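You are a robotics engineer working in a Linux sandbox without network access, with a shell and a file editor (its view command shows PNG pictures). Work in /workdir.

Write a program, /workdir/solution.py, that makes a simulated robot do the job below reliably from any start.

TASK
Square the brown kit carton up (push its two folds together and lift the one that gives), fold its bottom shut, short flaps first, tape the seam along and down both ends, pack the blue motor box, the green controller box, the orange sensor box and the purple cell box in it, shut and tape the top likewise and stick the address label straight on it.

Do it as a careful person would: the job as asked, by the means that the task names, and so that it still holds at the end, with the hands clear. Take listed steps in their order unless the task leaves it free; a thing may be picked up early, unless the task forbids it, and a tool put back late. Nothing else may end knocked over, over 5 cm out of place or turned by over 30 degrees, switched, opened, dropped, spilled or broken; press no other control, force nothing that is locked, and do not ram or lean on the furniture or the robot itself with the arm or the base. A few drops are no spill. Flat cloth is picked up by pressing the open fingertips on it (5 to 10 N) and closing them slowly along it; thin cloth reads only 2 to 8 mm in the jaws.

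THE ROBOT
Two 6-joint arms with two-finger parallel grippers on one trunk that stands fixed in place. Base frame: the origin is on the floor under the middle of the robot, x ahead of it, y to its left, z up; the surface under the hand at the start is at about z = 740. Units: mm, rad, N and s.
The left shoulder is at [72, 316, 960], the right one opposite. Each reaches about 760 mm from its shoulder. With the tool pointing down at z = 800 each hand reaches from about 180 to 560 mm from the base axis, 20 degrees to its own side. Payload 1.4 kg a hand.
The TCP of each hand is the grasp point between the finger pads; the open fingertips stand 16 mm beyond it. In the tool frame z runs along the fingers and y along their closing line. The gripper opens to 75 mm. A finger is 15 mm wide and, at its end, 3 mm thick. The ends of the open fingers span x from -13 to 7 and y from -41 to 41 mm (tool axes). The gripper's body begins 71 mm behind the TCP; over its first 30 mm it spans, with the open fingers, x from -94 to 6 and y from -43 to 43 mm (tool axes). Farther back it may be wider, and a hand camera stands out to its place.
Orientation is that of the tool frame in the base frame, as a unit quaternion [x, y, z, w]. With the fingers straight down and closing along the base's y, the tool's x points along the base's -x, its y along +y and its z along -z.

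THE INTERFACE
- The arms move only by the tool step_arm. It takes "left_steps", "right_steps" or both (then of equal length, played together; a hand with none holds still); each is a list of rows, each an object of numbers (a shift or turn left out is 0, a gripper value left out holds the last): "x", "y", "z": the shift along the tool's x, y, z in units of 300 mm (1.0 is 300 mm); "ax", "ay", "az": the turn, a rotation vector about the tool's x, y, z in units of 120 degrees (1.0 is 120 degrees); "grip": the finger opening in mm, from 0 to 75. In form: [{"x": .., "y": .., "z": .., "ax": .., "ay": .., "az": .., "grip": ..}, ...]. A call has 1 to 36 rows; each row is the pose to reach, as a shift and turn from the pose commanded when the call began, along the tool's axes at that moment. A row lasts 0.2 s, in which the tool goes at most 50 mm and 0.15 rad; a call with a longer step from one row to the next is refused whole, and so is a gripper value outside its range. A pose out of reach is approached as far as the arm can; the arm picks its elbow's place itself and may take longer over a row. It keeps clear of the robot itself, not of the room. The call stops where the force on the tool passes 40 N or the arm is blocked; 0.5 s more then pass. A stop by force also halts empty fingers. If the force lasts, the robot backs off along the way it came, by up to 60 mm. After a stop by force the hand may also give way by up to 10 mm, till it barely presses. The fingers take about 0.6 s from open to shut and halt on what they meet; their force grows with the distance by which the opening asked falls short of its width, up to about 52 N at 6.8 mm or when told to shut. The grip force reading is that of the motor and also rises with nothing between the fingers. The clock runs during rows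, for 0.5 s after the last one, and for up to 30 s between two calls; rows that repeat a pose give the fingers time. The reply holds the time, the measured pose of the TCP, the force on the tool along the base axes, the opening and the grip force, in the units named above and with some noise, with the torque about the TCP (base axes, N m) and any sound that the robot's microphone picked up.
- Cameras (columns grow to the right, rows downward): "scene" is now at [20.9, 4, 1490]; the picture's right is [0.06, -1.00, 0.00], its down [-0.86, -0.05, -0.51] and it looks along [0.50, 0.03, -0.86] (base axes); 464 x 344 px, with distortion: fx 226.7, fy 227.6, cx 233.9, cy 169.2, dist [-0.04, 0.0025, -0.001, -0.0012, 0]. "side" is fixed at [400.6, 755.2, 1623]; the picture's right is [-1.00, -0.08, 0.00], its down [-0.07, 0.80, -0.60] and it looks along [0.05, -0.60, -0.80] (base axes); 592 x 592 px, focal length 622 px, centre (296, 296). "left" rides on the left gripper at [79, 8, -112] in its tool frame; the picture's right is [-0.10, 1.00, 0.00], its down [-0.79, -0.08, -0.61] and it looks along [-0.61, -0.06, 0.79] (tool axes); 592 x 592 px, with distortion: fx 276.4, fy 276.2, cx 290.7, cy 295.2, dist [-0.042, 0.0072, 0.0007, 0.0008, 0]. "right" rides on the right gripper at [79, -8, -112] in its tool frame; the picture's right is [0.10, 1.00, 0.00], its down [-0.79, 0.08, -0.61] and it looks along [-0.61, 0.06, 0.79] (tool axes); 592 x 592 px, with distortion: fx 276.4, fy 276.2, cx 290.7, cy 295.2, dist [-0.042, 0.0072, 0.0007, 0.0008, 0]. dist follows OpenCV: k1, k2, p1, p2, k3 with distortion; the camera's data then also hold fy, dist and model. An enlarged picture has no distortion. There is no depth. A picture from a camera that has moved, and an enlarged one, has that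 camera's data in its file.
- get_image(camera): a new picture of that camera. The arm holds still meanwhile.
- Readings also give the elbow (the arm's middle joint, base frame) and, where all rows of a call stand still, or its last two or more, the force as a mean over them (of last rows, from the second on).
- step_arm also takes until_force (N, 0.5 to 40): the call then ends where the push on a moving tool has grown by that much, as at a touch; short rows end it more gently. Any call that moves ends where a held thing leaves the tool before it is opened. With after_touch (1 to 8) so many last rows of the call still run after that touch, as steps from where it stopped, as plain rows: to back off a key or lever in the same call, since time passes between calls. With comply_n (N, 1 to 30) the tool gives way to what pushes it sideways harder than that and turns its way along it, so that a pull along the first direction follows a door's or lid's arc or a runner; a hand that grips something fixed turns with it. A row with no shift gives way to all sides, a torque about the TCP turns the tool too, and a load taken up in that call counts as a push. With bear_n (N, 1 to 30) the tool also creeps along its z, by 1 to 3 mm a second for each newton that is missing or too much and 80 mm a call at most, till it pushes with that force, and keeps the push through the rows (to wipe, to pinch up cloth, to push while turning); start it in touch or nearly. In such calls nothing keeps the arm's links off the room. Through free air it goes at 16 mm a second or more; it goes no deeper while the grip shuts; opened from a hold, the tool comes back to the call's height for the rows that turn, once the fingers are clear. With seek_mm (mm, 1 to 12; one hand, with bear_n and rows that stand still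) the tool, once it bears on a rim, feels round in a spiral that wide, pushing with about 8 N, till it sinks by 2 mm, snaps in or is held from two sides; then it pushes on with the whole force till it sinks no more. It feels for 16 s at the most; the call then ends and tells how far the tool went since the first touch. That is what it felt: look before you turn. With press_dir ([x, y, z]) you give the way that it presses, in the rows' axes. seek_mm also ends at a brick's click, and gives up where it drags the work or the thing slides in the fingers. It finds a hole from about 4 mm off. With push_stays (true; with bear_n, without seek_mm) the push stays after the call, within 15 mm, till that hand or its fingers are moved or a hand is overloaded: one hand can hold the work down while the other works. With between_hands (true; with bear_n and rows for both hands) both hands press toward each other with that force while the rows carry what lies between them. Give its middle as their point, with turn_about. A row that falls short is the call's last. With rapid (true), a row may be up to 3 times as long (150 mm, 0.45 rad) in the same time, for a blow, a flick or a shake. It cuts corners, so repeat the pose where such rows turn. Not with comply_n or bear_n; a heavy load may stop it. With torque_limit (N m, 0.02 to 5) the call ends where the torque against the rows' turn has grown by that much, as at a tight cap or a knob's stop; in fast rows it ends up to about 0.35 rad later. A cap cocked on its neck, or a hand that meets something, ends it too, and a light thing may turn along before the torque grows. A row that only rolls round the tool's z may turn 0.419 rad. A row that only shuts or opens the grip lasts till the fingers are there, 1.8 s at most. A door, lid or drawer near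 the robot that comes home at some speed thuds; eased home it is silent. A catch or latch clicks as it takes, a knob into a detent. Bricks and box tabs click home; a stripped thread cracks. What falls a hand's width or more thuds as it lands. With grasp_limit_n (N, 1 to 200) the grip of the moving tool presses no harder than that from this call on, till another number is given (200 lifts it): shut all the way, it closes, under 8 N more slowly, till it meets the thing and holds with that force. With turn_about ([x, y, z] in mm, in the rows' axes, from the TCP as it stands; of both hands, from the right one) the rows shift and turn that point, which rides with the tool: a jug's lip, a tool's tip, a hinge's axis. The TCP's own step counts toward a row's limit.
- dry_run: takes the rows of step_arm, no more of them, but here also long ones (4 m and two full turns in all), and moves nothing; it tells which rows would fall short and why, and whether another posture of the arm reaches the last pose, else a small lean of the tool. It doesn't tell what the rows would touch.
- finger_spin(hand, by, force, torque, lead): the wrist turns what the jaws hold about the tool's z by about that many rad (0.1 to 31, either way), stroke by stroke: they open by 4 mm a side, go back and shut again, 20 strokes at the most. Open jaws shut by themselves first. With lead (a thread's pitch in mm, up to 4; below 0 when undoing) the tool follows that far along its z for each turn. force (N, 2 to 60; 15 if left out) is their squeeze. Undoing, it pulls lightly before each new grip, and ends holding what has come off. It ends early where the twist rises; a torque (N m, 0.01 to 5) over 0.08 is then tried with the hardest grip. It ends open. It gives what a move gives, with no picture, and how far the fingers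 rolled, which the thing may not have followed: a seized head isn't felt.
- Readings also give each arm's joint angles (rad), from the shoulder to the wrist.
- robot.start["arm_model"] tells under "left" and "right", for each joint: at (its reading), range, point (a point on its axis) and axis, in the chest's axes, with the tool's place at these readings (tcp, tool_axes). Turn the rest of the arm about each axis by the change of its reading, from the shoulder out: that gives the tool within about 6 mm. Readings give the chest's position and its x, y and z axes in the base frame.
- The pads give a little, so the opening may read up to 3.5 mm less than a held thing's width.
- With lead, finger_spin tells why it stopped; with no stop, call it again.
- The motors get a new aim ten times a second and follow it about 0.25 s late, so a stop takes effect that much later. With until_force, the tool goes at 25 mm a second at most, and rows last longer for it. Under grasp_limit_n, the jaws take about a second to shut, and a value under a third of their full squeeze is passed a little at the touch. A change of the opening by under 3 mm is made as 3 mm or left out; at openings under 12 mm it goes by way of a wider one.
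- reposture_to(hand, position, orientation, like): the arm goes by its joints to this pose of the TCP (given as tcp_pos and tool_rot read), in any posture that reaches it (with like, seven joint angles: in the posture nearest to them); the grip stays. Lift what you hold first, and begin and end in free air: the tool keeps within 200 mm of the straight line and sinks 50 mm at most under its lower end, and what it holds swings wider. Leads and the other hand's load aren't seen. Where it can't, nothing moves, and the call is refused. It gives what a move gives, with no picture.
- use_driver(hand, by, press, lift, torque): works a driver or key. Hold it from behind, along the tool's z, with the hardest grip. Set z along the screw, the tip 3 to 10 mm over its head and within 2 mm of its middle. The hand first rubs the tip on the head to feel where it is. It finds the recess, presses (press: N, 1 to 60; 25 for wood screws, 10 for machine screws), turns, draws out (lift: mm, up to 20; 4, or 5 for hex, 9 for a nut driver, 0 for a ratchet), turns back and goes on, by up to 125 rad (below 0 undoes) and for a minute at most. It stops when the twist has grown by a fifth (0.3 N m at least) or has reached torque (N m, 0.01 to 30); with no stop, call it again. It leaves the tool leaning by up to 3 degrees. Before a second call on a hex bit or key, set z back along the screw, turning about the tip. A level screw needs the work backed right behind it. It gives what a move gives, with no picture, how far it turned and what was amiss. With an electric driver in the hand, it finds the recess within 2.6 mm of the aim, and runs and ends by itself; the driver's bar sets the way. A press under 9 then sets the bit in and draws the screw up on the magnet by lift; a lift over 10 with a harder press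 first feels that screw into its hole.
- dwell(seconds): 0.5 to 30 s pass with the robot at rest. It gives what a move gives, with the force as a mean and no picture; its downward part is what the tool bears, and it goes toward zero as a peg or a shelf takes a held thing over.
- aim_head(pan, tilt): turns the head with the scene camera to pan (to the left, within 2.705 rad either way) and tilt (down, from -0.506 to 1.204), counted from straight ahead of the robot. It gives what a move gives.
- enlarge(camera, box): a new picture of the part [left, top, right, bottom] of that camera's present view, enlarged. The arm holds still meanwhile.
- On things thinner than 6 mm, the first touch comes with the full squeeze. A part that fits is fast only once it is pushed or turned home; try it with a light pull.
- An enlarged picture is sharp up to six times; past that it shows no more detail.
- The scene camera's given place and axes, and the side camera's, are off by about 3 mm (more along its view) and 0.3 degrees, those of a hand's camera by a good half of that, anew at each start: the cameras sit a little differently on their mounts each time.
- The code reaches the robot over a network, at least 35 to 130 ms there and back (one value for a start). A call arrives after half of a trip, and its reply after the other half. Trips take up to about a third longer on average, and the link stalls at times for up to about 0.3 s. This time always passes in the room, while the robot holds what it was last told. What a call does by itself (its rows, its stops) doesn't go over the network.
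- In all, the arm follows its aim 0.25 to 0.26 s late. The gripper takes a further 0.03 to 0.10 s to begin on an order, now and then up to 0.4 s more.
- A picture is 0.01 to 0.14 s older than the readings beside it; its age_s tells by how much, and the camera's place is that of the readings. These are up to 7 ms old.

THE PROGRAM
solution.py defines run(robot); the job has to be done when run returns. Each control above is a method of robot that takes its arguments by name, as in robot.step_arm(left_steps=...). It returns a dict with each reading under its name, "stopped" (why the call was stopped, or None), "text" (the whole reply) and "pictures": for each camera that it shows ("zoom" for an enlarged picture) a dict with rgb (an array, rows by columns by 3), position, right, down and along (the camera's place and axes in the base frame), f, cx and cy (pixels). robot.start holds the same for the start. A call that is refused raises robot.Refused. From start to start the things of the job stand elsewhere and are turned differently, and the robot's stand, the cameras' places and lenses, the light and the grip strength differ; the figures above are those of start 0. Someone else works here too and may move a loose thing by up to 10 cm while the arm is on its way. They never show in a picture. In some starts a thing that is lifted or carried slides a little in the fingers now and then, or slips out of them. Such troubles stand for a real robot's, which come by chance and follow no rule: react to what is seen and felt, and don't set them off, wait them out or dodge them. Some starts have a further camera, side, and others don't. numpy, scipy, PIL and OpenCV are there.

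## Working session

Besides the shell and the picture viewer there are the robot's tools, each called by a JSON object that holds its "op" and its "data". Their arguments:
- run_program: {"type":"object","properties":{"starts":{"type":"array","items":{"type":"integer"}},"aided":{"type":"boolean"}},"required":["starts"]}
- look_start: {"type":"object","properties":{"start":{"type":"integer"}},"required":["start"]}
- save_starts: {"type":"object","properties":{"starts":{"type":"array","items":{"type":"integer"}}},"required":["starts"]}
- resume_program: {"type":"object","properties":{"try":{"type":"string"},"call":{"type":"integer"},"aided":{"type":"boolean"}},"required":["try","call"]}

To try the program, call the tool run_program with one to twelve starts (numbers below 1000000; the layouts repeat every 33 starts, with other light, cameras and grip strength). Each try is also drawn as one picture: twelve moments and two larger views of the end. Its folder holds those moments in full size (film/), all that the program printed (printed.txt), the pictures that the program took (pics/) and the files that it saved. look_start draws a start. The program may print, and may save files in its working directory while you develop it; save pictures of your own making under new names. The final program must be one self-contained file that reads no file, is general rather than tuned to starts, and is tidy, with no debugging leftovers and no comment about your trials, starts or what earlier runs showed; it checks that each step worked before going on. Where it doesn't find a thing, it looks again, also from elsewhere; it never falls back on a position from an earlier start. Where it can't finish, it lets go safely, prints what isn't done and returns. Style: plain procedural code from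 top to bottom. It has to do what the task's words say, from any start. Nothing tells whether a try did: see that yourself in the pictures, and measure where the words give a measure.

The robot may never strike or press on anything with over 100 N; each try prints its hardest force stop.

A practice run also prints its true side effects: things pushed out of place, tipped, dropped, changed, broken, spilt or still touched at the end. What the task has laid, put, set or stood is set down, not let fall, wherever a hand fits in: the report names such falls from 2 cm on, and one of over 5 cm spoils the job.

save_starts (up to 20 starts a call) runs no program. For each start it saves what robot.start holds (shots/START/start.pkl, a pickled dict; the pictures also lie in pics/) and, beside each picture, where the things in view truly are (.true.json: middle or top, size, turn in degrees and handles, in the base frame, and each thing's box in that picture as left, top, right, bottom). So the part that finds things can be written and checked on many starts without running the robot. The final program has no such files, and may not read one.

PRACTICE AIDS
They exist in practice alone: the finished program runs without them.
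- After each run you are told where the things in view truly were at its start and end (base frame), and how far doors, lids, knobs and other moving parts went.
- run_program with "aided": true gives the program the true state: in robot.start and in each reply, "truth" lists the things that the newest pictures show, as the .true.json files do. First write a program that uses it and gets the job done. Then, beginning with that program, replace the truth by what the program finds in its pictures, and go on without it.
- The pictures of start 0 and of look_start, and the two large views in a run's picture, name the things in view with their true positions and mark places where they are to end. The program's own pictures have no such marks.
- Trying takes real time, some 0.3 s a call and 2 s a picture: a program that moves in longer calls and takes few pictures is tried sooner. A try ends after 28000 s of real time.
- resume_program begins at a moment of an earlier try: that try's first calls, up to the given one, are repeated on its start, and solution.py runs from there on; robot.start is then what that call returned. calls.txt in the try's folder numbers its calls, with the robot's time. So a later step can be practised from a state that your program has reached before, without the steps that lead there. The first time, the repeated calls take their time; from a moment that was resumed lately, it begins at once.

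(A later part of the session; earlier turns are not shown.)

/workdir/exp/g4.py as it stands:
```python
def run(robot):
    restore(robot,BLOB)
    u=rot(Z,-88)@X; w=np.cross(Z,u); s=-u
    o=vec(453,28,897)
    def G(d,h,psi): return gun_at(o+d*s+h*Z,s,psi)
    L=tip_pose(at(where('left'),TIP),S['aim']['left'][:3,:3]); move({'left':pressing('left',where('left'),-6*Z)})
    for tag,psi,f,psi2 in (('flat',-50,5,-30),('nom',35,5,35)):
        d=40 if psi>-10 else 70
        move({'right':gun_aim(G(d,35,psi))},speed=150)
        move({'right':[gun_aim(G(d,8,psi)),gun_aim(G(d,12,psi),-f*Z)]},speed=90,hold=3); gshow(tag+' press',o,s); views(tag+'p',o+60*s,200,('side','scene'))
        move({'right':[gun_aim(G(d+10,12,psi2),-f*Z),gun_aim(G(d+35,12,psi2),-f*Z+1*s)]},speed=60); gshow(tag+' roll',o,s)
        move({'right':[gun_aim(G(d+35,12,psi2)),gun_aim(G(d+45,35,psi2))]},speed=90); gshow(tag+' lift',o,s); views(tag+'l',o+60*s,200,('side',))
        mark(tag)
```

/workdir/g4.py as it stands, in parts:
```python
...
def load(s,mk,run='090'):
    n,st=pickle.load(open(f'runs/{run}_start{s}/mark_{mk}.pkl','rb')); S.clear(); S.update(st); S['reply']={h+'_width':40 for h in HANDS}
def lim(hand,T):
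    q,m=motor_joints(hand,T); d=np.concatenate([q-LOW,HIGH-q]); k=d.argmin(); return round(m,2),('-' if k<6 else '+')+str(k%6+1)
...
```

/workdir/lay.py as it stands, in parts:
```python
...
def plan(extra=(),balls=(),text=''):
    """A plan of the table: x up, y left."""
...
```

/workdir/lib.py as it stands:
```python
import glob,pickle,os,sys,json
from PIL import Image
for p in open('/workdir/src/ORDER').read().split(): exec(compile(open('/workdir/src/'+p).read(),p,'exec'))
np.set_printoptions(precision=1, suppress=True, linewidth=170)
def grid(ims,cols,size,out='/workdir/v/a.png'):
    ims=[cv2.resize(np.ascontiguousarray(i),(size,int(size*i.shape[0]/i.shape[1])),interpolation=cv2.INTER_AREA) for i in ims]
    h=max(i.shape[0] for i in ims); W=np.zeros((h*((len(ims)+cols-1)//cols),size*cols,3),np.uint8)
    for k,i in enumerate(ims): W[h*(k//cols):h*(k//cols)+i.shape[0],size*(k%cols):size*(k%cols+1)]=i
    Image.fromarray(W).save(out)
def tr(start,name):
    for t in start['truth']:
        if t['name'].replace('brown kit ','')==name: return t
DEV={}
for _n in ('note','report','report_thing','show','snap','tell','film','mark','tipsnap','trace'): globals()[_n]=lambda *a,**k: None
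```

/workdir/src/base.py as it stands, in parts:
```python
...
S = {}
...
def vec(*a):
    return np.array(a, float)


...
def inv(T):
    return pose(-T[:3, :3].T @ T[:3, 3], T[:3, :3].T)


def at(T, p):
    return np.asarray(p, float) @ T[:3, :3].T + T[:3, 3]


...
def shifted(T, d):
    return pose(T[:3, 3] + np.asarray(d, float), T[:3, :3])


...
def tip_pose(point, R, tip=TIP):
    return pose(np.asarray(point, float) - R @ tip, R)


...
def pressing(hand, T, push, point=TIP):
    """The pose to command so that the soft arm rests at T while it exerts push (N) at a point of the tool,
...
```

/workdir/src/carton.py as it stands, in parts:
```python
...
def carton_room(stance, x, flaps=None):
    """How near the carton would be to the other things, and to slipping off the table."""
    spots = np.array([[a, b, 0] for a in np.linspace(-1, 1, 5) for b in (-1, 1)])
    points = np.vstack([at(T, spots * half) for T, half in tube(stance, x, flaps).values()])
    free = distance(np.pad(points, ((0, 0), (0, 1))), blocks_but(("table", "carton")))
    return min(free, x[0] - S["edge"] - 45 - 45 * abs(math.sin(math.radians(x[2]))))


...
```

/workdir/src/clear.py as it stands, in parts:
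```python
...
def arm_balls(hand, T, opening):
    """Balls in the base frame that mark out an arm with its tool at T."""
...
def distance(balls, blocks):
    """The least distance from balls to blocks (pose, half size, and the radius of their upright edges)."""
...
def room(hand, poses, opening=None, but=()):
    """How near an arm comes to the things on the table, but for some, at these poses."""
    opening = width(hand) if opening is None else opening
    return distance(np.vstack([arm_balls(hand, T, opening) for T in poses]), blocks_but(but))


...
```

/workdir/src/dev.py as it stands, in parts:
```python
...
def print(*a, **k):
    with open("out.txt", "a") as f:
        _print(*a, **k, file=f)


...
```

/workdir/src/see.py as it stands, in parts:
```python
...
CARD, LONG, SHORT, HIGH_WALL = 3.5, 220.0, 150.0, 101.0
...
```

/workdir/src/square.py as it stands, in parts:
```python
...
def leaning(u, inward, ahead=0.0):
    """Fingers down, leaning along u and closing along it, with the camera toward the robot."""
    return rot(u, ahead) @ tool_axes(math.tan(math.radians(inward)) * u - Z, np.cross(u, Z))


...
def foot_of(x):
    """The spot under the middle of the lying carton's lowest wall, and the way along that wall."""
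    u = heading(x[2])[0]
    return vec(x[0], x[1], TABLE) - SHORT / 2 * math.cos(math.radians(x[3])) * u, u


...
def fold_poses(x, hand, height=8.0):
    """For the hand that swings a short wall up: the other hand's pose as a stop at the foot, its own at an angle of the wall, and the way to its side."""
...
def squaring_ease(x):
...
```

```bash
cd /workdir; for s in 199 225 230 198; do echo "=== $s"; grep -n "stopped=[^N]" runs/090_start$s/log.txt | cut -c1-700; grep -n "mark long" -A6 runs/090_start$s/out.txt | tail -8 | cut -c1-250;  grep -n "both" runs/090_start$s/out.txt | cut -c1-250; done; echo; cat runs/090_start209/out.txt | tail -12 | cut -c1-200
```

```text
=== 199
153:#153 step_arm {'right_steps': 4, 'left_steps': 4} real 951.5 stopped=stopped in row 4 (left hand): the arm was blocked (hand on something outside); the commanded pose is now the measured one | t: 227.8 | left_tcp_pos: [371.5, -1.4, 943.0] | left_tool_rot: [0.538, 0.596, -0.435, 0.408] | left_wrist_force: [-2.0, -0.4, 3.9] | left_torque: [0.08, -0.05, 0.02] | left_width: 0.0 | left_finger_force: 0.2 | left_joint angles: [0.461, 0.225, 0.0, 2.192, -0.269, 0.557, -0.422] | right_tcp_pos: [573.9, -65.1, 1046.5] | right_tool_rot: [-0.444, 0.636, 0.348, 0.525] | right_wrist_force: [-3.9, -1.0, -5.6] | right_torque: [0.18, -0.06, 0.07] | right_width: 21.8 | right_finger_force: 59.8 | right_join
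78:== mark long-1 call 141 t 211.0
79-[144] SEEN gun [ 327.1 -486.3   59.6] ([327.0, -491.0, 769.0], 59.0, 0)
80-[146] at gun r tip [ 314.2 -541.2  747.8] off [ 3.3 -0.7  3.1] roff [-0.1 -0.3  0.4] F [ 1.3 -3.3 -0.5] w 50.6 m 0.86 
81-[147] gripped r tip [ 314.6 -541.1  746.5] off [ 3.7 -0.6  1.7] roff [-0.1 -0.4 -0.2] F [ 1.5 -0.7  0.7] w 21.8 m 0.86 
82-in hand [ 3. -7. -0.] 0.8955747289882227
83-in hand [ 2.5 -5.8  0.7] 0.9427125511903821
84-I have to stop: the tape gun was held up. Not done: fold and tape its bottom; stand it upright; pack the four boxes; fold and tape its top; put the tape gun back; stick the label on.
75:[140] both l tip [375.8 -11.3 924.7] off [ 55.  -54.3 108.9] roff [-18.1 -20.1  -6.6] F [-1.7 -1.3 19.7] w 0.0 m 0.73 
76:[140] both r tip [458.7 -43.5 929.3] off [43.2 32.9 69. ] roff [  9.5 -13.5   2.1] F [-1.   0.6 10.9] w 69.4 m 1.00 
=== 225
153:#153 step_arm {'right_steps': 4, 'left_steps': 4} real 952.1 stopped=stopped in row 4 (left hand): the arm was blocked (hand on something outside); the commanded pose is now the measured one | t: 225.2 | left_tcp_pos: [383.8, -0.8, 936.9] | left_tool_rot: [0.572, 0.568, -0.413, 0.425] | left_wrist_force: [-1.0, -0.6, 2.3] | left_torque: [0.02, -0.03, -0.02] | left_width: 0.0 | left_finger_force: 0.1 | left_joint angles: [0.45, 0.265, 0.0, 2.152, -0.232, 0.546, -0.56] | right_tcp_pos: [591.7, -57.3, 1035.4] | right_tool_rot: [-0.44, 0.657, 0.342, 0.508] | right_wrist_force: [0.3, 0.2, -3.2] | right_torque: [0.05, -0.04, 0.07] | right_width: 21.9 | right_finger_force: 55.2 | right_joint an
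78:== mark long-1 call 142 t 208.5
79-[145] SEEN gun [ 235.4 -350.3   71.9] ([237.0, -353.0, 769.0], 72.0, 0)
80-[146] at gun r tip [ 234.7 -407.8  749.5] off [ 0.  -0.6  0.8] roff [-0.  -0.3 -0.2] F [0.9 0.7 2. ] w 49.9 m 0.58 
81-[147] gripped r tip [ 234.7 -407.4  749.5] off [-0.  -0.3  0.8] roff [-0.1 -0.2 -0. ] F [0.6 0.1 1.3] w 21.9 m 0.58 
82-in hand [ 0.2 -0.5 -0. ] 0.9719301776069796
83-in hand [ 0.8 -3.5 -0. ] 0.9214297018101497
84-I have to stop: the tape gun was held up. Not done: fold and tape its bottom; stand it upright; pack the four boxes; fold and tape its top; put the tape gun back; stick the label on.
75:[141] both l tip [382.4  -8.1 928.1] off [ 56.6 -52.5 111. ] roff [-17.7 -20.5  -6.3] F [-0.2 -0.9 19.9] w 0.0 m 0.73 
76:[141] both r tip [463.4 -39.7 927.4] off [41.  32.1 68.4] roff [  9.2 -13.2   1.9] F [-1.2 -0.3 11.2] w 69.9 m 1.00 
=== 230
155:#155 step_arm {'right_steps': 4, 'left_steps': 4} real 994.9 stopped=stopped in row 4 (left hand): the arm was blocked (hand on something outside); the commanded pose is now the measured one | t: 237.6 | left_tcp_pos: [341.6, 1.2, 941.8] | left_tool_rot: [0.564, 0.572, -0.425, 0.416] | left_wrist_force: [-1.5, -0.8, 4.0] | left_torque: [0.03, -0.02, 0.05] | left_width: 0.0 | left_finger_force: 40.7 | left_joint angles: [0.494, 0.136, 0.0, 2.307, -0.298, 0.567, -0.48] | right_tcp_pos: [549.2, -66.5, 1044.5] | right_tool_rot: [-0.438, 0.658, 0.343, 0.507] | right_wrist_force: [0.2, -1.5, -3.8] | right_torque: [0.12, -0.07, 0.08] | right_width: 21.8 | right_finger_force: 52.9 | right_joint 
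79:== mark long-1 call 143 t 220.4
80-[146] SEEN gun [ 246.2 -401.9   60. ] ([248.0, -409.0, 769.0], 59.0, 0)
81-[148] at gun r tip [ 233.9 -457.2  748. ] off [1.8 0.6 2. ] roff [ 0.  -0.5  0. ] F [0.7 0.9 1.5] w 49.7 m 0.67 
82-[149] gripped r tip [ 233.9 -456.9  748. ] off [1.9 0.9 2. ] roff [ 0.1 -0.3 -0.2] F [ 0.6 -0.2  1.7] w 21.8 m 0.67 
83-in hand [ 1.5 -7.5  0. ] 0.8927603041184695
84-in hand [ 1.5 -4.8  1.1] 0.9695619086071946
85-I have to stop: the tape gun was held up. Not done: fold and tape its bottom; stand it upright; pack the four boxes; fold and tape its top; put the tape gun back; stick the label on.
76:[142] both l tip [342.9  -8.1 926.1] off [ 56.5 -55.2 106.5] roff [-18.7 -20.   -6.1] F [-0.6 -0.9 19.5] w 0.0 m 0.65 
77:[142] both r tip [425.6 -41.1 928.7] off [40.8 33.7 64.6] roff [  9.7 -12.7   2.3] F [-1.6  0.  11.7] w 69.7 m 0.98 
=== 198
256:#256 step_arm {'left_steps': 1} real 1803.0 stopped=stopped in row 1 (left hand): the arm was blocked (forearm on something outside); the commanded pose is now the measured one | t: 415.3 | left_tcp_pos: [395.9, 1.3, 797.4] | left_tool_rot: [-0.581, 0.809, 0.06, -0.068] | left_wrist_force: [0.6, -0.8, 0.6] | left_torque: [-0.02, -0.04, -0.03] | left_width: 62.0 | left_finger_force: 0.1 | left_joint angles: [0.6, 0.942, 0.0, 1.206, 1.154, 1.484, 1.84] | right_tcp_pos: [196.5, -499.6, 981.8] | right_tool_rot: [0.001, 1.0, 0.008, -0.015] | right_wrist_force: [0.4, 1.1, 0.1] | right_torque: [-0.02, 0.03, -0.02] | right_width: 39.9 | right_finger_force: 0.1 | right_joint angles: [-0.829, 0.01
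364:#364 step_arm {'right_steps': 4, 'left_steps': 4} real 2587.6 stopped=stopped in row 4 (left hand): the arm was blocked (hand on something outside); the commanded pose is now the measured one | t: 591.6 | left_tcp_pos: [375.7, -3.1, 865.4] | left_tool_rot: [0.58, 0.557, -0.412, 0.428] | left_wrist_force: [-0.6, -0.5, 3.3] | left_torque: [-0.02, 0.0, 0.0] | left_width: 0.0 | left_finger_force: 29.9 | left_joint angles: [0.464, 0.452, 0.0, 2.267, -0.546, 0.545, -0.571] | right_tcp_pos: [583.1, -65.1, 970.0] | right_tool_rot: [-0.426, 0.674, 0.347, 0.494] | right_wrist_force: [0.0, 0.7, -3.1] | right_torque: [0.05, 0.02, 0.04] | right_width: 21.8 | right_finger_force: 52.0 | right_joint ang
--
220:== mark long1 call 352 t 571.2
221-[355] SEEN gun [ 336.  -462.    72.8] ([340.0, -466.0, 769.0], 72.0, 0)
222-[357] at gun r tip [ 337.1 -519.   748.7] off [2.7 0.5 2.8] roff [-0.1 -0.2 -0.2] F [-0.7  0.   0.5] w 50.2 m 0.76 
223-[358] gripped r tip [ 336.3 -518.6  747.5] off [2.  0.9 1.6] roff [-0.2 -0.3 -0.5] F [-0.4 -0.3  1.2] w 21.8 m 0.76 
224-in hand [ 0.8 -2.2 -0. ] 0.97314697656876
225-in hand [2.2 2.7 1.1] 0.9401379724753554
226-I have to stop: the tape gun was held up. Not done: fold and tape its top; put the tape gun back; stick the label on.
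75:[138] both l tip [373.    4.8 925.6] off [ 60.1 -56.  111.3] roff [-18.8 -21.   -6.8] F [-1.1 -0.7 21.4] w 0.0 m 0.72 
76:[138] both r tip [458.  -26.6 928.9] off [40.9 34.3 71.1] roff [  9.8 -13.2   2.2] F [-1.2  0.3 11. ] w 70.2 m 1.01 
217:[351] both l tip [370.3  -7.3 853.3] off [ 66.5 -63.3 108.7] roff [-19.9 -20.8  -7. ] F [-2.8  0.6 22.6] w 0.0 m 0.68 
218:[351] both r tip [457.8 -37.2 855.7] off [52.2 39.6 71.5] roff [ 10.3 -13.8   2.2] F [-1.5 -0.2 12. ] w 70.3 m 1.02 

    step(); mark(f'step{k}')
    ~~~~^^
  File "solution.py", line 2078, in get_ready
    survey(calibrate()); mark('surveyed')
           ~~~~~~~~~^^
  File "solution.py", line 744, in calibrate
    carton, scene = find_flat_carton()
                    ~~~~~~~~~~~~~~~~^^
  File "solution.py", line 663, in find_flat_carton
    raise Trouble("I can't find the flat carton")
<run_path>.Trouble: I can't find the flat carton
```

```bash
cd /workdir; head -60 runs/090_start207/out.txt | cut -c1-230; cat g4.py lay.py | head -80
```

```text
[24] SEEN gun [ 510.2 -352.7    3. ] ([506.0, -356.0, 769.0], 2.0, 0)
[27] SEEN label [ 479.4 -512.1    8. ] ([476.0, -513.0, 815.0], -82.0, 0)
[30] SEEN purple [541.6 273.9  15. ] ([535.0, 273.0, 759.0], 102.0, 0)
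[33] SEEN green [434.1 260.7   4.5] ([429.0, 260.0, 759.0], 93.0, 0)
[36] SEEN blue [442.5 160.9  10.1] ([439.0, 160.0, 762.0], 100.0, 0)
[39] SEEN orange [549.5 173.7   1.1] ([546.0, 174.0, 760.0], 91.0, 0)
== mark surveyed call 40 t 40.3
gun to [ 443.2 -398.7   60. ] 14.362113374251058
[42] SEEN gun [ 507.8 -358.7    0. ] ([506.0, -356.0, 769.0], 2.0, 0)
[44] at gun r tip [ 456.  -375.8  750.6] off [1.1 0.9 2.8] roff [-0.1 -0.1  0.1] F [-0.6 -0.3  0.8] w 50.0 m 1.11 
[45] gripped r tip [ 455.8 -375.7  749.5] off [1.  1.1 1.7] roff [-0.2 -0.3  0.5] F [-1.7 -0.3  1.1] w 21.8 m 1.11 
[48] laid r tip [ 318.6 -550.2  751.5] off [ 3.9 -2.8  5.9] roff [-0.1 -0.6 -0.1] F [ 2.3 -0.8 -0.1] w 21.8 m 0.11 
[51] SEEN gun [ 332.4 -493.7   60. ] ([332.0, -503.0, 769.0], 61.0, 0)
[53] SEEN lying [ 465.8 -100.   -92.2    1.4] share 1.00 TRUE lying [ 461.5 -100.9  -91.9    2.1] rms 0.4 err [ 4.3  0.9 -0.3 -0.7]
== mark step0 call 53 t 60.4
slide till [ 465.8 -100.   -92.2    1.4] [ 485.  -115.   -80.     1.4] 5.076662091845261
tips lying [ 465.8 -100.   -92.2    1.4] [ 485.  -115.   -80.     1.4] {'left': (np.float64(25.0), (0, 0, -40)), 'right': (np.float64(25.0), (0, 0, -40))}
[55] stayed [ 0.4 -0.5 -0.1 -0.1] 111/111
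[56] slid l tip [437.8  30.  754.1] off [20.8  7.6 24.1] roff [-0.1 -2.7  0.8] F [6.9 1.5 8.8] w 0.0 m 0.52 
[56] slid r tip [ 452.  -151.1  754.9] off [-21.   16.7  19.9] roff [ 3.6  4.5 -0.2] F [-0.1  2.7  7.8] w 0.0 m 0.49 
[58] slid carton ([466.0, -36.0, 742.0], -87.0, 0) bw=178.0 lw=2.0 rw=2.0
[63] SEEN lying [ 474.9 -110.   -87.2    1.3] share 1.00 TRUE lying [ 470.  -110.9  -86.9    2.1] rms 0.5 err [ 4.9  0.9 -0.3 -0.8]
tips lying [ 474.9 -110.   -87.2    1.3] [ 485.  -115.   -80.     1.3] {'left': (np.float64(25.0), (0, 0, -40)), 'right': (np.float64(25.0), (0, 0, -40))}
[65] stayed [ 0.5 -0.6 -0.1 -0.2] 95/95
[66] slid l tip [437.6  28.8 754. ] off [22.4  2.5 25.1] roff [-1.3 -3.4  0.7] F [5.4 1.8 7.2] w 0.0 m 0.52 
[66] slid r tip [ 448.6 -151.4  754.3] off [-22.9  13.8  19.2] roff [ 2.4  4.8 -0.4] F [-6.2  0.8  6.3] w 0.0 m 0.49 
[67] slid carton ([466.0, -38.0, 742.0], -86.0, 0) bw=178.0 lw=2.0 rw=2.0
[72] SEEN lying [ 476.4 -111.3  -86.4    1.3] share 1.00 TRUE lying [ 471.9 -112.7  -86.3    2.1] rms 0.4 err [ 4.6  1.3 -0.  -0.8]
[74] stayed [ 0.   0.  -0.1  0.1] 150/150
[78] touch l tip [468.8  82.  747.2] off [ 71.3 -52.9  77. ] roff [-15.3 -12.7  -0.2] F [-1.8 -1.  22.2] w 0.0 m 1.05 
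[78] touch r tip [ 485.3 -287.4  745.5] off [  2.7 -13.   -4.4] roff [-1.8 -0.9 -0.8] F [ 1.4 -4.8 -0.5] w 0.0 m 0.53 
start 0.0 hinge 101.2501129256995 745.4685024462156 stop -118.37627187934841 745.8445523936646
[79] arc[(4.5, 32)] r tip [ 476.1 -273.7  752.2] off [  46.  -126.8  -60.6] roff [-26.1 -13.8  -2.5] F [  5.2 -30.8  -1.9] w 0.0 m 0.40 
[80] arc[(25, 11)] r tip [ 479.2 -268.1  798.1] off [ 13.3 -45.1 -15.4] roff [-7.8 -3.4 -1.7] F [-3.1 -8.1  0.9] w 0.0 m 0.57 
[81] arc[(92, 5)] r tip [ 545.5 -228.9  903.6] off [  77.8 -110.1   18.5] roff [-16.7 -17.   -9.5] F [  3.5 -20.3   8.1] w 0.0 m 0.61 
[84] over r tip [ 516.7 -152.4  800.3] off [  0.6 -10.1  -6.9] roff [-1.5  0.1 -0.4] F [ 3.9 -1.7 -0.2] w 0.0 m 0.29 
[85] over carton ([472.0, 97.0, 760.0], -81.0, 10) bw=178.0 lw=2.0 rw=2.0
[91] SEEN lying [499.3  22.8 -78.8   0.9] share 0.81 
slide till [499.3  22.8 -78.8   0.9] [ 485.  -115.   -80.     0.9] 5.076453229176458
tips lying [499.3  22.8 -78.8   0.9] [ 485.  -115.   -80.     0.9] {'left': (np.float64(1.2163381231401935), (30, 15, 32)), 'right': (np.float64(25.0), (15, 0, -40))}
[93] stayed [-0.1  0.   0.  -0. ] 97/109
[94] slid l tip [509.9  34.2 758.5] off [41.8 -3.6 39.3] roff [-3.  -8.4  1.8] F [0.6 3.6 8.6] w 0.0 m 1.05 
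[94] slid r tip [ 466.1 -151.4  757.7] off [27.8 28.3 26.8] roff [ 5.6 -5.5  0.5] F [3.1 3.9 6.9] w 0.0 m 0.95 
[95] slid carton ([473.0, -38.0, 742.0], -80.0, 0) bw=178.0 lw=2.0 rw=2.0
[100] SEEN lying [ 490.2 -111.2  -80.6    1.3] share 1.00 TRUE lying [ 485.7 -112.1  -80.3    2.2] rms 0.6 err [ 4.5  0.9 -0.3 -0.9]
[102] stayed [ 0.3  0.2 -0.1  0.1] 141/141
[106] touch l tip [460.3  78.7 746.9] off [ 88.6 -58.3  78. ] roff [-16.1 -17.1  -0.6] F [ 2.2 -0.5 18.2] w 0.0 m 0.98 
[106] touch r tip [ 516.4 -285.7  745.7] off [  4.2 -14.6  -2.5] roff [-1.8 -1.3 -0.6] F [ 3.7 -5.5 -0.3] w 0.0 m 0.37 
start 0.0 hinge 101.44397505168165 745.7128914789957 stop -118.03038508561984 746.3665614183129
[107] arc[(4.5, 32)] r tip [ 504.9 -276.7  750. ] off [  62.4 -139.6  -60.3] roff [-26.3 -18.7  -2.6] F [  7.2 -30.2  -1.5] w 0.0 m 0.38 
[108] arc[(25, 11)] r tip [ 507.  -268.9  797.2] off [ 18.9 -50.9 -14.6] roff [-8.2 -5.2 -2. ] F [-1.  -9.8 -0.3] w 0.0 m 0.42 
[109] arc[(92, 5)] r tip [ 568.4 -219.2  911.6] off [  88.8 -101.2   27.4] roff [-13.9 -19.6  -9.5] F [  6.3 -19.5   8.5] w 0.0 m 0.56 
[112] over r tip [ 524.5 -135.5  809. ] off [-1.6 -1.8 -2.9] roff [0.4 0.4 0.2] F [ 5.2  0.7 -0.2] w 0.0 m 0.23 
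[113] over carton ([480.0, 18.0, 742.0], -73.0, 0) bw=178.0 lw=2.0 rw=2.0
beyond reach right [ 561.4 -219.2  927.4] [ -2.3  69.5  13.7  87.9  49.8 -15.9]
beyond reach right [ 563.5 -232.   929.1] [ -3.7  69.5  13.7  89.   49.6 -17.7]
beyond reach right [ 551.3 -230.9  911.4] [ -3.6  71.4  13.7  90.5  49.8 -17.6]
[119] SEEN lying [505.8 -52.3 -73.8   1.5] share 1.00 
slide till [505.8 -52.3 -73.8   1.5] [ 485.  -115.   -80.     1.5] 5.07668067128774
tips lying [505.8 -52.3 -73.8   1.5] [ 485.  -115.   -80.     1.5] {'left': (np.float64(21.635985594724023), (0, 0, -40)), 'right': (13.087118187338618, (0, 0, -40))}
from lay import *
def load(s,mk,run='090'):
    n,st=pickle.load(open(f'runs/{run}_start{s}/mark_{mk}.pkl','rb')); S.clear(); S.update(st); S['reply']={h+'_width':40 for h in HANDS}
def lim(hand,T):
    q,m=motor_joints(hand,T); d=np.concatenate([q-LOW,HIGH-q]); k=d.argmin(); return round(m,2),('-' if k<6 else '+')+str(k%6+1)
if __name__=='__main__':
  for s in (226,216,199):
    load(s,'step1'); stance,x=S['carton']; print(s,x,S['error'])
    for dx,dy,share,spot in itertools.product((0,25),(0,-25),(0.3,),[(-32, 10), (-32, 30)]):
        goal=vec(420+dx,dy); score,both,after=plan_turn(stance,x,goal,share*bearing(goal),spot)
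        if both:
            st=sum(turning(both),[]); print(goal,spot,round(score,1),[(h[0],min((lim(h,p[h]),i) for i,p in enumerate(st))) for h in HANDS])
        else: print(goal,spot,None)
from lib import *
A=pickle.load(open('/workdir/v/all.pkl','rb'))
def blank():
    S['error']={h:np.zeros(12) for h in HANDS}; S['load'],S['held'],S['places'],S['flaps']={},{},{},{}
    S['things']={"table": [(pose([600, 0, TABLE - 50]), vec(450, 900, 50))],"stand":STAND}
    S['reply']={h+'_width':40 for h in HANDS}; S['aim']=dict(PARK)
def layout(k):
    blank(); L=A[k]; r=np.random.default_rng(k)
    f=L['address label']; it_is('label',pose(f['centre'],rot(Z,f['yaw']+90)))
    g=L.get('red tape gun') or {'centre':[f['centre'][0]-55+r.uniform(-25,25),f['centre'][1]+160+r.uniform(-10,25),769],'yaw':r.uniform(-7,8)}
    it_is('gun',pose(g['centre'],rot(Z,g['yaw']))@pose([141.5,-50.5,0]))
    for n in L:
        if n.endswith(' box') and 'goal' not in n: it_is(n.split()[0],pose(L[n]['centre'],rot(Z,L[n]['yaw']+90)))
    note_board()
    if os.path.exists('/workdir/v/edges.pkl'):
        E,F=pickle.load(open('/workdir/v/edges.pkl','rb')); S['edge']=E[k]; S['things']['easel']=F[k]
        foot=at(F[k][0][0],[-20,0,-150])[0]
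        if foot>E[k]+440: S['things']['easel']=[(shifted(F[k][0][0],(E[k]+400-foot)*X),F[k][0][1])]
    c=L.get('brown kit carton') or {'centre':[450,60,742],'yaw':-90}
    T=on_table([*c['centre'][:2],c['yaw']])
    if 'red tape gun' not in L:
        balls=lambda G:np.column_stack([at(G,GUN_BALLS[:,:3]),GUN_BALLS[:,3]])*(1,1,0,1)+(0,0,745,0)
        while distance(balls(S['places']['gun']),list(panels(T,2).values()))<20: it_is('gun',shifted(S['places']['gun'],-4*Y))
    return T
def plan(extra=(),balls=(),text=''):
    """A plan of the table: x up, y left."""
    im=np.full((330,640,3),255,np.uint8); P=lambda p:np.int32(np.stack([320-np.asarray(p)[...,1]*0.45,330-(np.asarray(p)[...,0]-100)*0.45],-1))
    cv2.line(im,P([S['edge'],700]),P([S['edge'],-700]),(0,0,0),1)
    for y in range(-600,601,100): cv2.line(im,P([100,y]),P([830,y]),(225,225,225),1)
    for x in range(200,801,100): cv2.line(im,P([x,700]),P([x,-700]),(225,225,225),1)
    for name,blocks in list(S['things'].items())+list(extra):
        if name=='table': continue
        col={'gun':(220,0,0),'carton':(170,110,40),'label':(0,0,200),'board':(200,160,0)}.get(name,(90,90,90))
        for T,half,*r in blocks:
            if r: cv2.circle(im,P(T[:3,3]),int(r[0]*.45),col,1)
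            else: cv2.polylines(im,[cv2.convexHull(P(at(T,CORNERS*half)))],True,col,1)
    for b in balls:
        if b[2]-b[3]<820: cv2.circle(im,P(b),max(1,int(b[3]*.45)),(0,160,0),1)
    cv2.putText(im,text,(4,14),0,0.45,(0,0,0),1); return im
```

```bash
cd /workdir; cat g5.py; python3 g5.py 2>&1 | tail -40; cat mk.py; cat ed.py
```

```text
from lay import *
import re
for f in sorted(glob.glob('runs/090_*/')):
    rows={r['n']:r for r in map(json.loads,open(f+'rec.jsonl'))}
    txt=open(f+'out.txt').read()
    for m in re.finditer(r'\[(\d+)\] touch l',txt):
        n=int(m.group(1)); out=[]
        tip=lambda r,h: at(np.array(r[h]['T']),TIP)
        d0=np.linalg.norm(tip(rows[n],'left')-tip(rows[n],'right'))
        for k in range(n+1,n+4):
            if k in rows: r=rows[k]; out.append(f"d {np.linalg.norm(tip(r,'left')-tip(r,'right'))-d0:6.1f} z {tip(r,'right')[2]:.0f} Lz {tip(r,'left')[2]:.0f} Lmove {np.linalg.norm(tip(r,'left')-tip(rows[n],'left')):.0f} F {np.linalg.norm(r['right']['F']):.0f}")
        print(f[14:17],n,f"x {tip(rows[n],'right')[0]:.0f} d0 {d0:.1f} z0 {tip(rows[n],'right')[2]:.1f} Lz {tip(rows[n],'left')[2]:.1f} |",' | '.join(out))
198 70 x 451 d0 371.8 z0 748.1 Lz 744.0 | d   -0.1 z 759 Lz 744 Lmove 10 F 28 | d   -3.5 z 802 Lz 743 Lmove 11 F 10 | d -103.2 z 896 Lz 743 Lmove 11 F 3
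199 71 x 408 d0 370.1 z0 749.5 Lz 744.3 | d   -3.3 z 768 Lz 744 Lmove 14 F 27 | d   -3.8 z 808 Lz 744 Lmove 15 F 8 | d  -98.6 z 897 Lz 744 Lmove 15 F 4
204 72 x 394 d0 367.8 z0 749.8 Lz 741.5 | d   -2.7 z 767 Lz 741 Lmove 13 F 27 | d   -5.1 z 808 Lz 741 Lmove 16 F 8 | d  -96.7 z 897 Lz 741 Lmove 16 F 7
207 78 x 485 d0 369.8 z0 745.5 Lz 747.2 | d   -1.6 z 752 Lz 747 Lmove 13 F 31 | d   -2.5 z 798 Lz 746 Lmove 14 F 9 | d    0.1 z 904 Lz 746 Lmove 14 F 22
207 106 x 516 d0 368.7 z0 745.7 Lz 746.9 | d    0.6 z 750 Lz 748 Lmove 11 F 31 | d   -1.2 z 797 Lz 747 Lmove 13 F 10 | d    0.3 z 912 Lz 747 Lmove 14 F 22
207 134 x 517 d0 369.1 z0 745.5 Lz 746.8 | d   -1.6 z 746 Lz 746 Lmove 6 F 5 | d   -0.8 z 748 Lz 746 Lmove 6 F 2 | d   27.7 z 819 Lz 814 Lmove 71 F 7
207 183 x 512 d0 369.5 z0 745.3 Lz 747.3 | d   -0.4 z 753 Lz 746 Lmove 18 F 26 | d   -2.1 z 799 Lz 746 Lmove 20 F 9 | d    0.8 z 905 Lz 746 Lmove 20 F 21
207 211 x 516 d0 368.9 z0 746.7 Lz 746.9 | d    0.9 z 751 Lz 748 Lmove 5 F 31 | d   94.8 z 803 Lz 750 Lmove 28 F 1 | d  -14.7 z 816 Lz 750 Lmove 37 F 2
215 71 x 456 d0 365.6 z0 748.8 Lz 745.4 | d    1.2 z 757 Lz 745 Lmove 12 F 28 | d   -2.5 z 804 Lz 744 Lmove 13 F 9 | d -102.8 z 896 Lz 744 Lmove 13 F 7
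216 70 x 516 d0 369.5 z0 745.4 Lz 747.7 | d   -3.0 z 754 Lz 748 Lmove 13 F 30 | d   -5.0 z 797 Lz 748 Lmove 13 F 9 | d -103.7 z 898 Lz 748 Lmove 13 F 4
218 71 x 437 d0 370.5 z0 747.6 Lz 743.3 | d    0.9 z 755 Lz 743 Lmove 13 F 26 | d   -2.3 z 802 Lz 743 Lmove 15 F 10 | d  -99.0 z 897 Lz 743 Lmove 15 F 3
220 60 x 505 d0 366.8 z0 749.5 Lz 748.6 | d   -1.4 z 759 Lz 747 Lmove 13 F 28 | d   -1.4 z 802 Lz 748 Lmove 14 F 8 | d  -99.7 z 901 Lz 748 Lmove 14 F 5
225 73 x 436 d0 373.3 z0 748.2 Lz 743.4 | d   -1.2 z 767 Lz 744 Lmove 15 F 28 | d   -5.4 z 807 Lz 743 Lmove 15 F 8 | d -100.0 z 894 Lz 743 Lmove 15 F 7
226 70 x 427 d0 370.3 z0 747.7 Lz 744.5 | d   -0.7 z 767 Lz 745 Lmove 18 F 26 | d   -2.2 z 805 Lz 744 Lmove 18 F 8 | d  -96.1 z 895 Lz 743 Lmove 18 F 7
230 63 x 351 d0 372.1 z0 748.8 Lz 742.4 | d   -1.7 z 764 Lz 742 Lmove 13 F 26 | d   -3.1 z 808 Lz 742 Lmove 14 F 7 | d  -97.8 z 897 Lz 742 Lmove 14 F 6
#!/usr/bin/env python3
"""mk.py exp.py [try mark]: builds solution.py from src parts + an experiment; with a mark, embeds the saved state as BLOB."""
import sys, glob, base64, zlib, pickle, os
parts = [p for p in open('/workdir/src/ORDER').read().split()]
txt = ''.join(open('/workdir/src/' + p).read() for p in parts)
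txt += open('/workdir/src/dev.py').read() + '\n' + open('/workdir/exp/common.py').read()
if len(sys.argv) > 2:
    d = glob.glob(f'/workdir/runs/{sys.argv[2]}*')[0]
    f = glob.glob(d + f'/**/mark_{sys.argv[3]}.pkl', recursive=True)[0]
    raw = open(f, 'rb').read()
    print('resume', os.path.basename(d), 'call', pickle.loads(raw)[0])
    txt += f'\nBLOB = {base64.b64encode(zlib.compress(raw))!r}\n'
else:
    txt += '\nBLOB = None\n'
txt += '\n' + open(sys.argv[1]).read()
compile(txt, 'solution.py', 'exec')
open('/workdir/solution.py', 'w').write(txt)
def edit(name, *pairs):
    p='/workdir/src/'+name; s=open(p).read()
    for a,b in pairs:
        if isinstance(a,tuple):
            i=s.index(a[0]); j=s.index(a[1],i) if a[1] else len(s); s=s[:i]+b+s[j:]
        else:
            assert s.count(a)==1,(name,a,s.count(a)); s=s.replace(a,b)
    open(p,'w').write(s)
```

```bash
cd /workdir; cat > j1.py <<'E'
from g4 import *
load(207,'step0'); st,x=S['carton']; print(S['edge'],x)
middle = foot_of(x * (0, 0, 0, 1) + (0, 0, -90, 0))[0][1]
for a in (425,445,465,485):
  for b in (-70,-60,-50,-40,-30,-20):
    row=[]
    for yaw in (-90,-80,-100):
        xx=vec(a,b-middle,yaw,x[3])
        stop,arc,out=fold_poses(xx,'right')
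        row.append((round(carton_room('lying',xx)),round(squaring_ease(xx)),round(room('left',[stop],0,('carton','table')))))
    print(a,b,round(b-middle),row)
cv2.imwrite('v/a.png',plan()[...,::-1])
E
python3 j1.py
```

```text
279.0 [ 465.8 -100.   -92.2    1.4]
425 -70 -145 [(56, -7, 9), (51, -51, 8), (47, -9, 15)]
425 -60 -135 [(49, -6, 8), (43, 4, 8), (39, -9, 10)]
425 -50 -125 [(41, -6, 7), (33, 5, 5), (29, -6, 8)]
425 -40 -115 [(33, -6, -3), (23, -3, -3), (19, -6, 7)]
425 -30 -105 [(24, -3, -3), (13, -3, -3), (9, -6, -3)]
425 -20 -95 [(14, -8, -8), (4, -8, -8), (-1, -3, -3)]
445 -70 -145 [(54, -6, 10), (46, -63, 9), (50, -7, 18)]
445 -60 -135 [(44, -6, 8), (46, -57, 8), (41, -6, 12)]
445 -50 -125 [(34, -6, 8), (36, -52, 8), (31, -6, 10)]
445 -40 -115 [(24, -3, 0), (26, -47, -2), (21, -6, 10)]
445 -30 -105 [(14, -3, -3), (16, -3, -3), (12, -3, 0)]
445 -20 -95 [(5, -7, -7), (6, -8, -8), (2, -3, -3)]
465 -70 -145 [(54, -7, 11), (37, 5, 9), (34, -6, 23)]
465 -60 -135 [(45, -5, 8), (37, 8, 8), (34, -6, 19)]
465 -50 -125 [(36, -3, 8), (37, 8, 8), (26, -5, 15)]
465 -40 -115 [(26, -3, 3), (29, 2, 2), (21, -3, 11)]
465 -30 -105 [(16, -5, -5), (19, -1, -1), (14, 0, 5)]
465 -20 -95 [(6, -5, -5), (9, -6, -6), (4, 0, 0)]
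485 -70 -145 [(43, 2, 11), (20, 9, 10), (16, -9, 22)]
485 -60 -135 [(43, 3, 6), (20, 6, 6), (16, -8, 15)]
485 -50 -125 [(38, 3, 6), (20, 6, 6), (16, -8, 11)]
485 -40 -115 [(28, 3, 6), (20, 5, 5), (9, -5, 9)]
485 -30 -105 [(18, -4, -4), (20, -5, -5), (-1, 2, 8)]
485 -20 -95 [(8, -7, -7), (12, -7, -7), (-3, -1, -1)]
```

View /workdir/v/a.png

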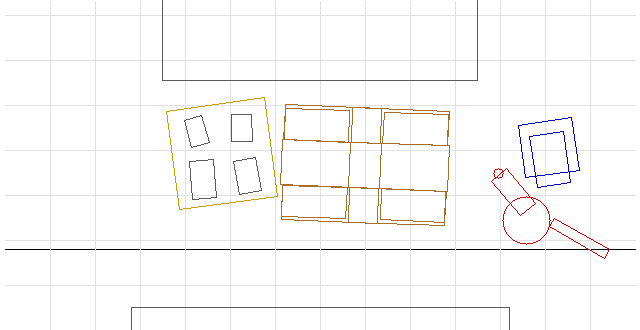

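```bash
cd /workdir; cat > j1.py <<'E'
from g4 import *
load(207,'step0'); st,x=S['carton']; print(S['edge'],x)
middle = foot_of(x * (0, 0, 0, 1) + (0, 0, -90, 0))[0][1]
def who(h,T):
    b=arm_balls(h,T,0); r={n:round(distance(b,bl)) for n,bl in S['things'].items() if n not in('carton','table')}
    n=min(r,key=r.get); d=[distance(b[i:i+1],S['things'][n]) for i in range(len(b))]; i=int(np.argmin(d))
    return n,r[n],i,at(inv(T),b[i,:3]).round(),b[i,3]
for a,b,yaw in ((445,-50,-90),(445,-50,-80),(425,-50,-80),(465,-50,-90),(445,-50,-85)):
    xx=vec(a,b-middle,yaw,x[3]); print(xx)
    stop,arc,out=fold_poses(xx,'right'); first=shifted(arc(0),8*out)
    for n,h,T in (('stop','left',stop),('stopup','left',shifted(stop,120*Z-100*out)),('first','right',first),('98','right',arc(98)),('140','right',arc(140))):
        print('  ',n,who(h,T),lim(h,T))
    print('   pressed',lim('left',pressing('left',stop,16*out-23*Z)),lim('right',pressing('right',arc(0),-32*out)),lim('right',pressing('right',arc(140),-2*out-12*Z)))
E
python3 j1.py
```

```text
279.0 [ 465.8 -100.   -92.2    1.4]
[ 445.  -125.   -90.     1.4]
   stop ('blue', 8, 52, array([-30.,  34., -74.]), np.float64(10.0)) (0.72, '-5')
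   stopup ('stand', 25, 63, array([ 362.,   50., -141.]), np.float64(45.0)) (np.float64(0.59), '+4')
   first ('gun', -6, 53, array([ -3., -34., -74.]), np.float64(10.0)) (0.47, '+4')
   98 ('stand', 25, 63, array([ 362.,  -89., -130.]), np.float64(45.0)) (np.float64(0.5), '+4')
   140 ('stand', 25, 63, array([ 363., -133., -224.]), np.float64(45.0)) (0.6, '+4')
   pressed (0.77, '-5') (np.float64(0.35), '+4') (0.64, '+4')
[ 445.  -125.   -80.     1.4]
   stop ('blue', 8, 32, array([-20.,  27., -43.]), np.float64(0.0)) (np.float64(0.99), '-5')
   stopup ('stand', 25, 63, array([ 283.,   96., -173.]), np.float64(45.0)) (np.float64(0.87), '+4')
   first ('stand', 25, 63, array([ 388.,  188., -111.]), np.float64(45.0)) (0.13, '+4')
   98 ('stand', 25, 63, array([387., -34., -92.]), np.float64(45.0)) (np.float64(0.3), '+4')
   140 ('stand', 25, 63, array([ 387.,  -78., -186.]), np.float64(45.0)) (0.51, '+4')
   pressed (np.float64(1.07), '-5') (np.float64(-0.02), '+4') (0.54, '+4')
[ 425.  -125.   -80.     1.4]
   stop ('blue', 5, 31, array([-45.,  27., -43.]), np.float64(0.0)) (np.float64(0.99), '-5')
   stopup ('stand', 25, 63, array([ 263.,   93., -171.]), np.float64(45.0)) (np.float64(0.9), '+4')
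   first ('gun', 6, 53, array([ -3., -34., -74.]), np.float64(10.0)) (0.26, '+4')
   98 ('stand', 25, 63, array([367., -37., -94.]), np.float64(45.0)) (np.float64(0.36), '+4')
   140 ('stand', 25, 63, array([ 367.,  -81., -188.]), np.float64(45.0)) (0.64, '+4')
   pressed (np.float64(1.01), '+3') (np.float64(0.07), '+4') (0.67, '+4')
[ 465.  -125.   -90.     1.4]
   stop ('blue', 8, 55, array([ -3.,  34., -74.]), np.float64(10.0)) (0.79, '-5')
   stopup ('stand', 25, 63, array([ 364.,   20., -184.]), np.float64(45.0)) (0.7, '+4')
   first ('gun', -3, 53, array([ -3., -34., -74.]), np.float64(10.0)) (0.54, '+4')
   98 ('stand', 25, 63, array([ 369.,  -58., -173.]), np.float64(45.0)) (0.62, '+4')
   140 ('stand', 25, 63, array([ 363., -102., -267.]), np.float64(45.0)) (0.67, '+4')
   pressed (0.84, '-5') (np.float64(0.49), '-5') (0.71, '+4')
[ 445.  -125.   -85.     1.4]
   stop ('blue', 8, 33, array([  6.,  27., -43.]), np.float64(0.0)) (0.92, '-5')
   stopup ('stand', 25, 63, array([ 324.,   74., -158.]), np.float64(45.0)) (np.float64(0.74), '+4')
   first ('gun', 2, 53, array([ -3., -34., -74.]), np.float64(10.0)) (0.3, '+4')
   98 ('stand', 25, 63, array([ 376.,  -62., -111.]), np.float64(45.0)) (np.float64(0.4), '+4')
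   140 ('stand', 25, 63, array([ 376., -106., -205.]), np.float64(45.0)) (0.56, '+4')
   pressed (0.96, '-5') (np.float64(0.18), '+4') (0.59, '+4')
```

```bash
cd /workdir; cat dry_all.py | head -60; cat lib.py; cat > j2.py <<'E'
from g4 import *
import lib
load(207,'step0'); st,x=S['carton']
S['things']={k:v for k,v in S['things'].items() if k in('table','stand')}
middle = foot_of(x * (0, 0, 0, 1) + (0, 0, -90, 0))[0][1]
def reach(xx,ahead):
    o,u=foot_of(xx); out=u
    def arc(angle,hinge=o+(LONG/2+2)*out+8*Z):
        sw=math.cos(math.radians(angle))*out+math.sin(math.radians(angle))*Z
        return tip_pose(hinge+SHORT*sw-min(5,angle/2.4)*Z,leaning(u,-35,ahead))
    stop=tip_pose(o-118*out,leaning(u,35,ahead))
    L=[stop,shifted(stop,90*Z),shifted(stop,120*Z-100*out),pressing('left',stop,16*out-23*Z)]
    R=[shifted(arc(0),8*out+60*Z),shifted(arc(0),8*out),arc(98),arc(140),pressing('right',arc(0),-32*out),pressing('right',arc(140),-2*out-12*Z)]
    return min((round(120*lim('left',T)[0]),'L%d'%i) for i,T in enumerate(L)),min((round(120*lim('right',T)[0]),'R%d'%i) for i,T in enumerate(R))
for a in (425,445,465,485,505):
  for b in (-70,-40,0,40,80):
    print(a,b,[reach(vec(a,b-middle,yaw,2),0) for yaw in (-100,-90,-80)])
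E
python3 j2.py
```

```text
"""dry_all.py k...: the whole job after the survey on an ideal robot."""
exec(open("/workdir/lib.py").read()); exec(open("/workdir/lay.py").read().replace("from lib import *",""))
import time, traceback, builtins
class R:
    class Refused(Exception): pass
    def __init__(s): s.T={h:chain(h,motor_joints(h,PARK[h])[0])[2] for h in HANDS}; s.w={h:75. for h in s.T}; s.t=0; s.start=s.reply()
    def reply(s):
        r={'t':s.t,'stopped':None,'text':'heard: rip snap','pictures':{}}
        for h,T in s.T.items(): r.update({h+'_tcp_pos':T[:3,3].tolist(),h+'_tool_rot':Rotation.from_matrix(T[:3,:3]).as_quat().tolist(),h+'_wrist_force':[0,0,0],h+'_torque':[0,0,0],h+'_width':s.w[h],h+'_finger_force':0})
        return r
    def held(s,h):
        p=s.T[h][:3,3]; P=S['places']
        for n,(half,*_) in BOXES.items():
            if n in S['things'] and np.linalg.norm(P[n][:3,3]-p)<55: return 2*half[1]-1
        return 22 if p[2]<800 else 3
    def step_arm(s,**k):
        DEV['n']+=1
        for h in s.T:
            rows=k.get(h+'_steps')
            if not rows: continue
            P=[s.T[h]@pose(np.array([r['x'],r['y'],r['z']])*300,spin(np.array([r['ax'],r['ay'],r['az']])*math.radians(120))) for r in rows]
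            gaps=[gap(a,b) for a,b in zip([s.T[h]]+P,P)]; f=3 if k.get('rapid') else 1
            if not(max(d for d,a in gaps)<=50*f and max(a for d,a in gaps)<=0.15*f): raise s.Refused(str(('too long',h,max(d for d,a in gaps),max(a for d,a in gaps))))
            s.T[h]=P[-1]; s.w[h]=rows[-1].get('grip',s.w[h]); nr=len(rows)
            if s.w[h]==0 and 'grasp_limit_n' in k: s.w[h]=s.held(h)
        s.t+=0.2*nr+0.5
        return s.reply()
    def __getattr__(s,name): return lambda **k: s.reply()
_where=where
def where(h):
    return S['ideal'].get(h,_where(h)) if 'ideal' in S else _where(h)
_pressing,_move=pressing,move
PR={}
def pressing(h,T,push,point=TIP):
    A=_pressing(h,T,push,point); PR[A.tobytes()]=T; return A
def move(paths,**k):
    out=_move(paths,**k)
    for h in paths: S['ideal'][h]=PR.get(S['aim'][h].tobytes(),S['aim'][h]) if not isinstance(paths[h],np.ndarray) and False else PR.get(np.asarray(paths[h]).reshape(-1,4,4)[-1].tobytes(),S['aim'][h])
    return out
settle=picture=lambda *a,**k: None
find_carton=lambda *a,**k: travel(PARK)
carton_stayed=lambda *a:True; look_closely=lambda *a:0; gun_in_hand=lambda h:None; find=lambda n,a:it_is(n,S['places'][n])
see_label=lambda *a:None; label_seen=lambda T:(T,1); truth=lambda *a:{}
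def trace(): builtins.print('   ',[(f.name,f.lineno) for f in traceback.extract_tb(sys.exc_info()[2])][1:])
def print(*a):
    if isinstance(a[0],str) and (a[0].startswith('[') or a[0] in ('tip','start','label before')) or not isinstance(a[0],str): return
    builtins.print('  ',*[round(x,1) if isinstance(x,float) else x for x in a])
for k in map(int,sys.argv[1:]):
    t=time.time(); S.clear(); DEV['n']=0; blank(); r=R(); begin(r); keep={n:S[n] for n in ('reply','aim')}; T=layout(k); S.update(keep); S['ideal']={}
    carton_is("lying", [*table_numbers(T @ pose([SHORT / 2, 0, 0])), 2]); builtins.print('== layout',k)
    STEPS=(('gun',lambda:bring_gun(gun_rest)),)+STEPS[1:]
    work(); builtins.print('   sim %.0f s, calls %d, real %.0f'%(r.t,DEV['n'],time.time()-t),flush=True)
import glob,pickle,os,sys,json
from PIL import Image
for p in open('/workdir/src/ORDER').read().split(): exec(compile(open('/workdir/src/'+p).read(),p,'exec'))
np.set_printoptions(precision=1, suppress=True, linewidth=170)
def grid(ims,cols,size,out='/workdir/v/a.png'):
    ims=[cv2.resize(np.ascontiguousarray(i),(size,int(size*i.shape[0]/i.shape[1])),interpolation=cv2.INTER_AREA) for i in ims]
    h=max(i.shape[0] for i in ims); W=np.zeros((h*((len(ims)+cols-1)//cols),size*cols,3),np.uint8)
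    for k,i in enumerate(ims): W[h*(k//cols):h*(k//cols)+i.shape[0],size*(k%cols):size*(k%cols+1)]=i
    Image.fromarray(W).save(out)
def tr(start,name):
    for t in start['truth']:
        if t['name'].replace('brown kit ','')==name: return t
DEV={}
for _n in ('note','report','report_thing','show','snap','tell','film','mark','tipsnap','trace'): globals()[_n]=lambda *a,**k: None
425 -70 [((35, 'L2'), (54, 'R4')), ((82, 'L2'), (38, 'R4')), ((113, 'L2'), (-1, 'R4'))]
425 -40 [((34, 'L2'), (50, 'R4')), ((74, 'L2'), (53, 'R0')), ((106, 'L2'), (13, 'R4'))]
425 0 [((25, 'L2'), (50, 'R4')), ((65, 'L2'), (54, 'R4')), ((95, 'L2'), (30, 'R4'))]
425 40 [((16, 'L2'), (52, 'R4')), ((54, 'L2'), (52, 'R4')), ((83, 'L2'), (43, 'R0'))]
425 80 [((4, 'L2'), (55, 'R4')), ((42, 'L2'), (50, 'R4')), ((70, 'L2'), (41, 'R3'))]
445 -70 [((19, 'L2'), (54, 'R4')), ((76, 'L1'), (32, 'R4')), ((109, 'L2'), (-13, 'R4'))]
445 -40 [((19, 'L2'), (50, 'R4')), ((68, 'L2'), (47, 'R0')), ((102, 'L2'), (2, 'R4'))]
445 0 [((13, 'L2'), (50, 'R4')), ((59, 'L2'), (56, 'R4')), ((91, 'L2'), (20, 'R4'))]
445 40 [((2, 'L2'), (52, 'R4')), ((48, 'L2'), (52, 'R3')), ((79, 'L2'), (30, 'R0'))]
445 80 [((-13, 'L2'), (49, 'R3')), ((36, 'L2'), (38, 'R3')), ((67, 'L2'), (28, 'R3'))]
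465 -70 [((5, 'L2'), (55, 'R4')), ((60, 'L1'), (25, 'R4')), ((106, 'L1'), (-43, 'R4'))]
465 -40 [((4, 'L2'), (53, 'R4')), ((61, 'L2'), (38, 'R0')), ((98, 'L2'), (-20, 'R0'))]
465 0 [((-7, 'L2'), (50, 'R4')), ((53, 'L2'), (48, 'R3')), ((88, 'L2'), (6, 'R0'))]
465 40 [((-28, 'L2'), (48, 'R3')), ((42, 'L2'), (37, 'R3')), ((77, 'L2'), (14, 'R0'))]
465 80 [((-32, 'L2'), (36, 'R3')), ((30, 'L2'), (25, 'R3')), ((65, 'L2'), (13, 'R3'))]
485 -70 [((-10, 'L2'), (55, 'R3')), ((46, 'L1'), (17, 'R0')), ((91, 'L1'), (-40, 'R4'))]
485 -40 [((-14, 'L2'), (52, 'R3')), ((47, 'L2'), (26, 'R0')), ((94, 'L2'), (-34, 'R4'))]
485 0 [((-20, 'L2'), (44, 'R3')), ((42, 'L2'), (32, 'R3')), ((84, 'L2'), (-23, 'R4'))]
485 40 [((-26, 'L2'), (34, 'R3')), ((34, 'L2'), (23, 'R3')), ((72, 'L2'), (-13, 'R0'))]
485 80 [((-31, 'L2'), (22, 'R3')), ((22, 'L2'), (11, 'R3')), ((60, 'L2'), (0, 'R3'))]
505 -70 [((-25, 'L2'), (41, 'R3')), ((31, 'L1'), (-2, 'R0')), ((76, 'L1'), (-37, 'R0'))]
505 -40 [((-26, 'L2'), (36, 'R3')), ((31, 'L2'), (12, 'R0')), ((80, 'L1'), (-31, 'R4'))]
505 0 [((-29, 'L2'), (29, 'R3')), ((28, 'L2'), (18, 'R3')), ((79, 'L2'), (-23, 'R0'))]
505 40 [((-32, 'L2'), (19, 'R3')), ((22, 'L2'), (8, 'R3')), ((68, 'L2'), (-17, 'R0'))]
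505 80 [((-40, 'L2'), (7, 'R3')), ((10, 'L2'), (-4, 'R3')), ((56, 'L2'), (-14, 'R3'))]
```

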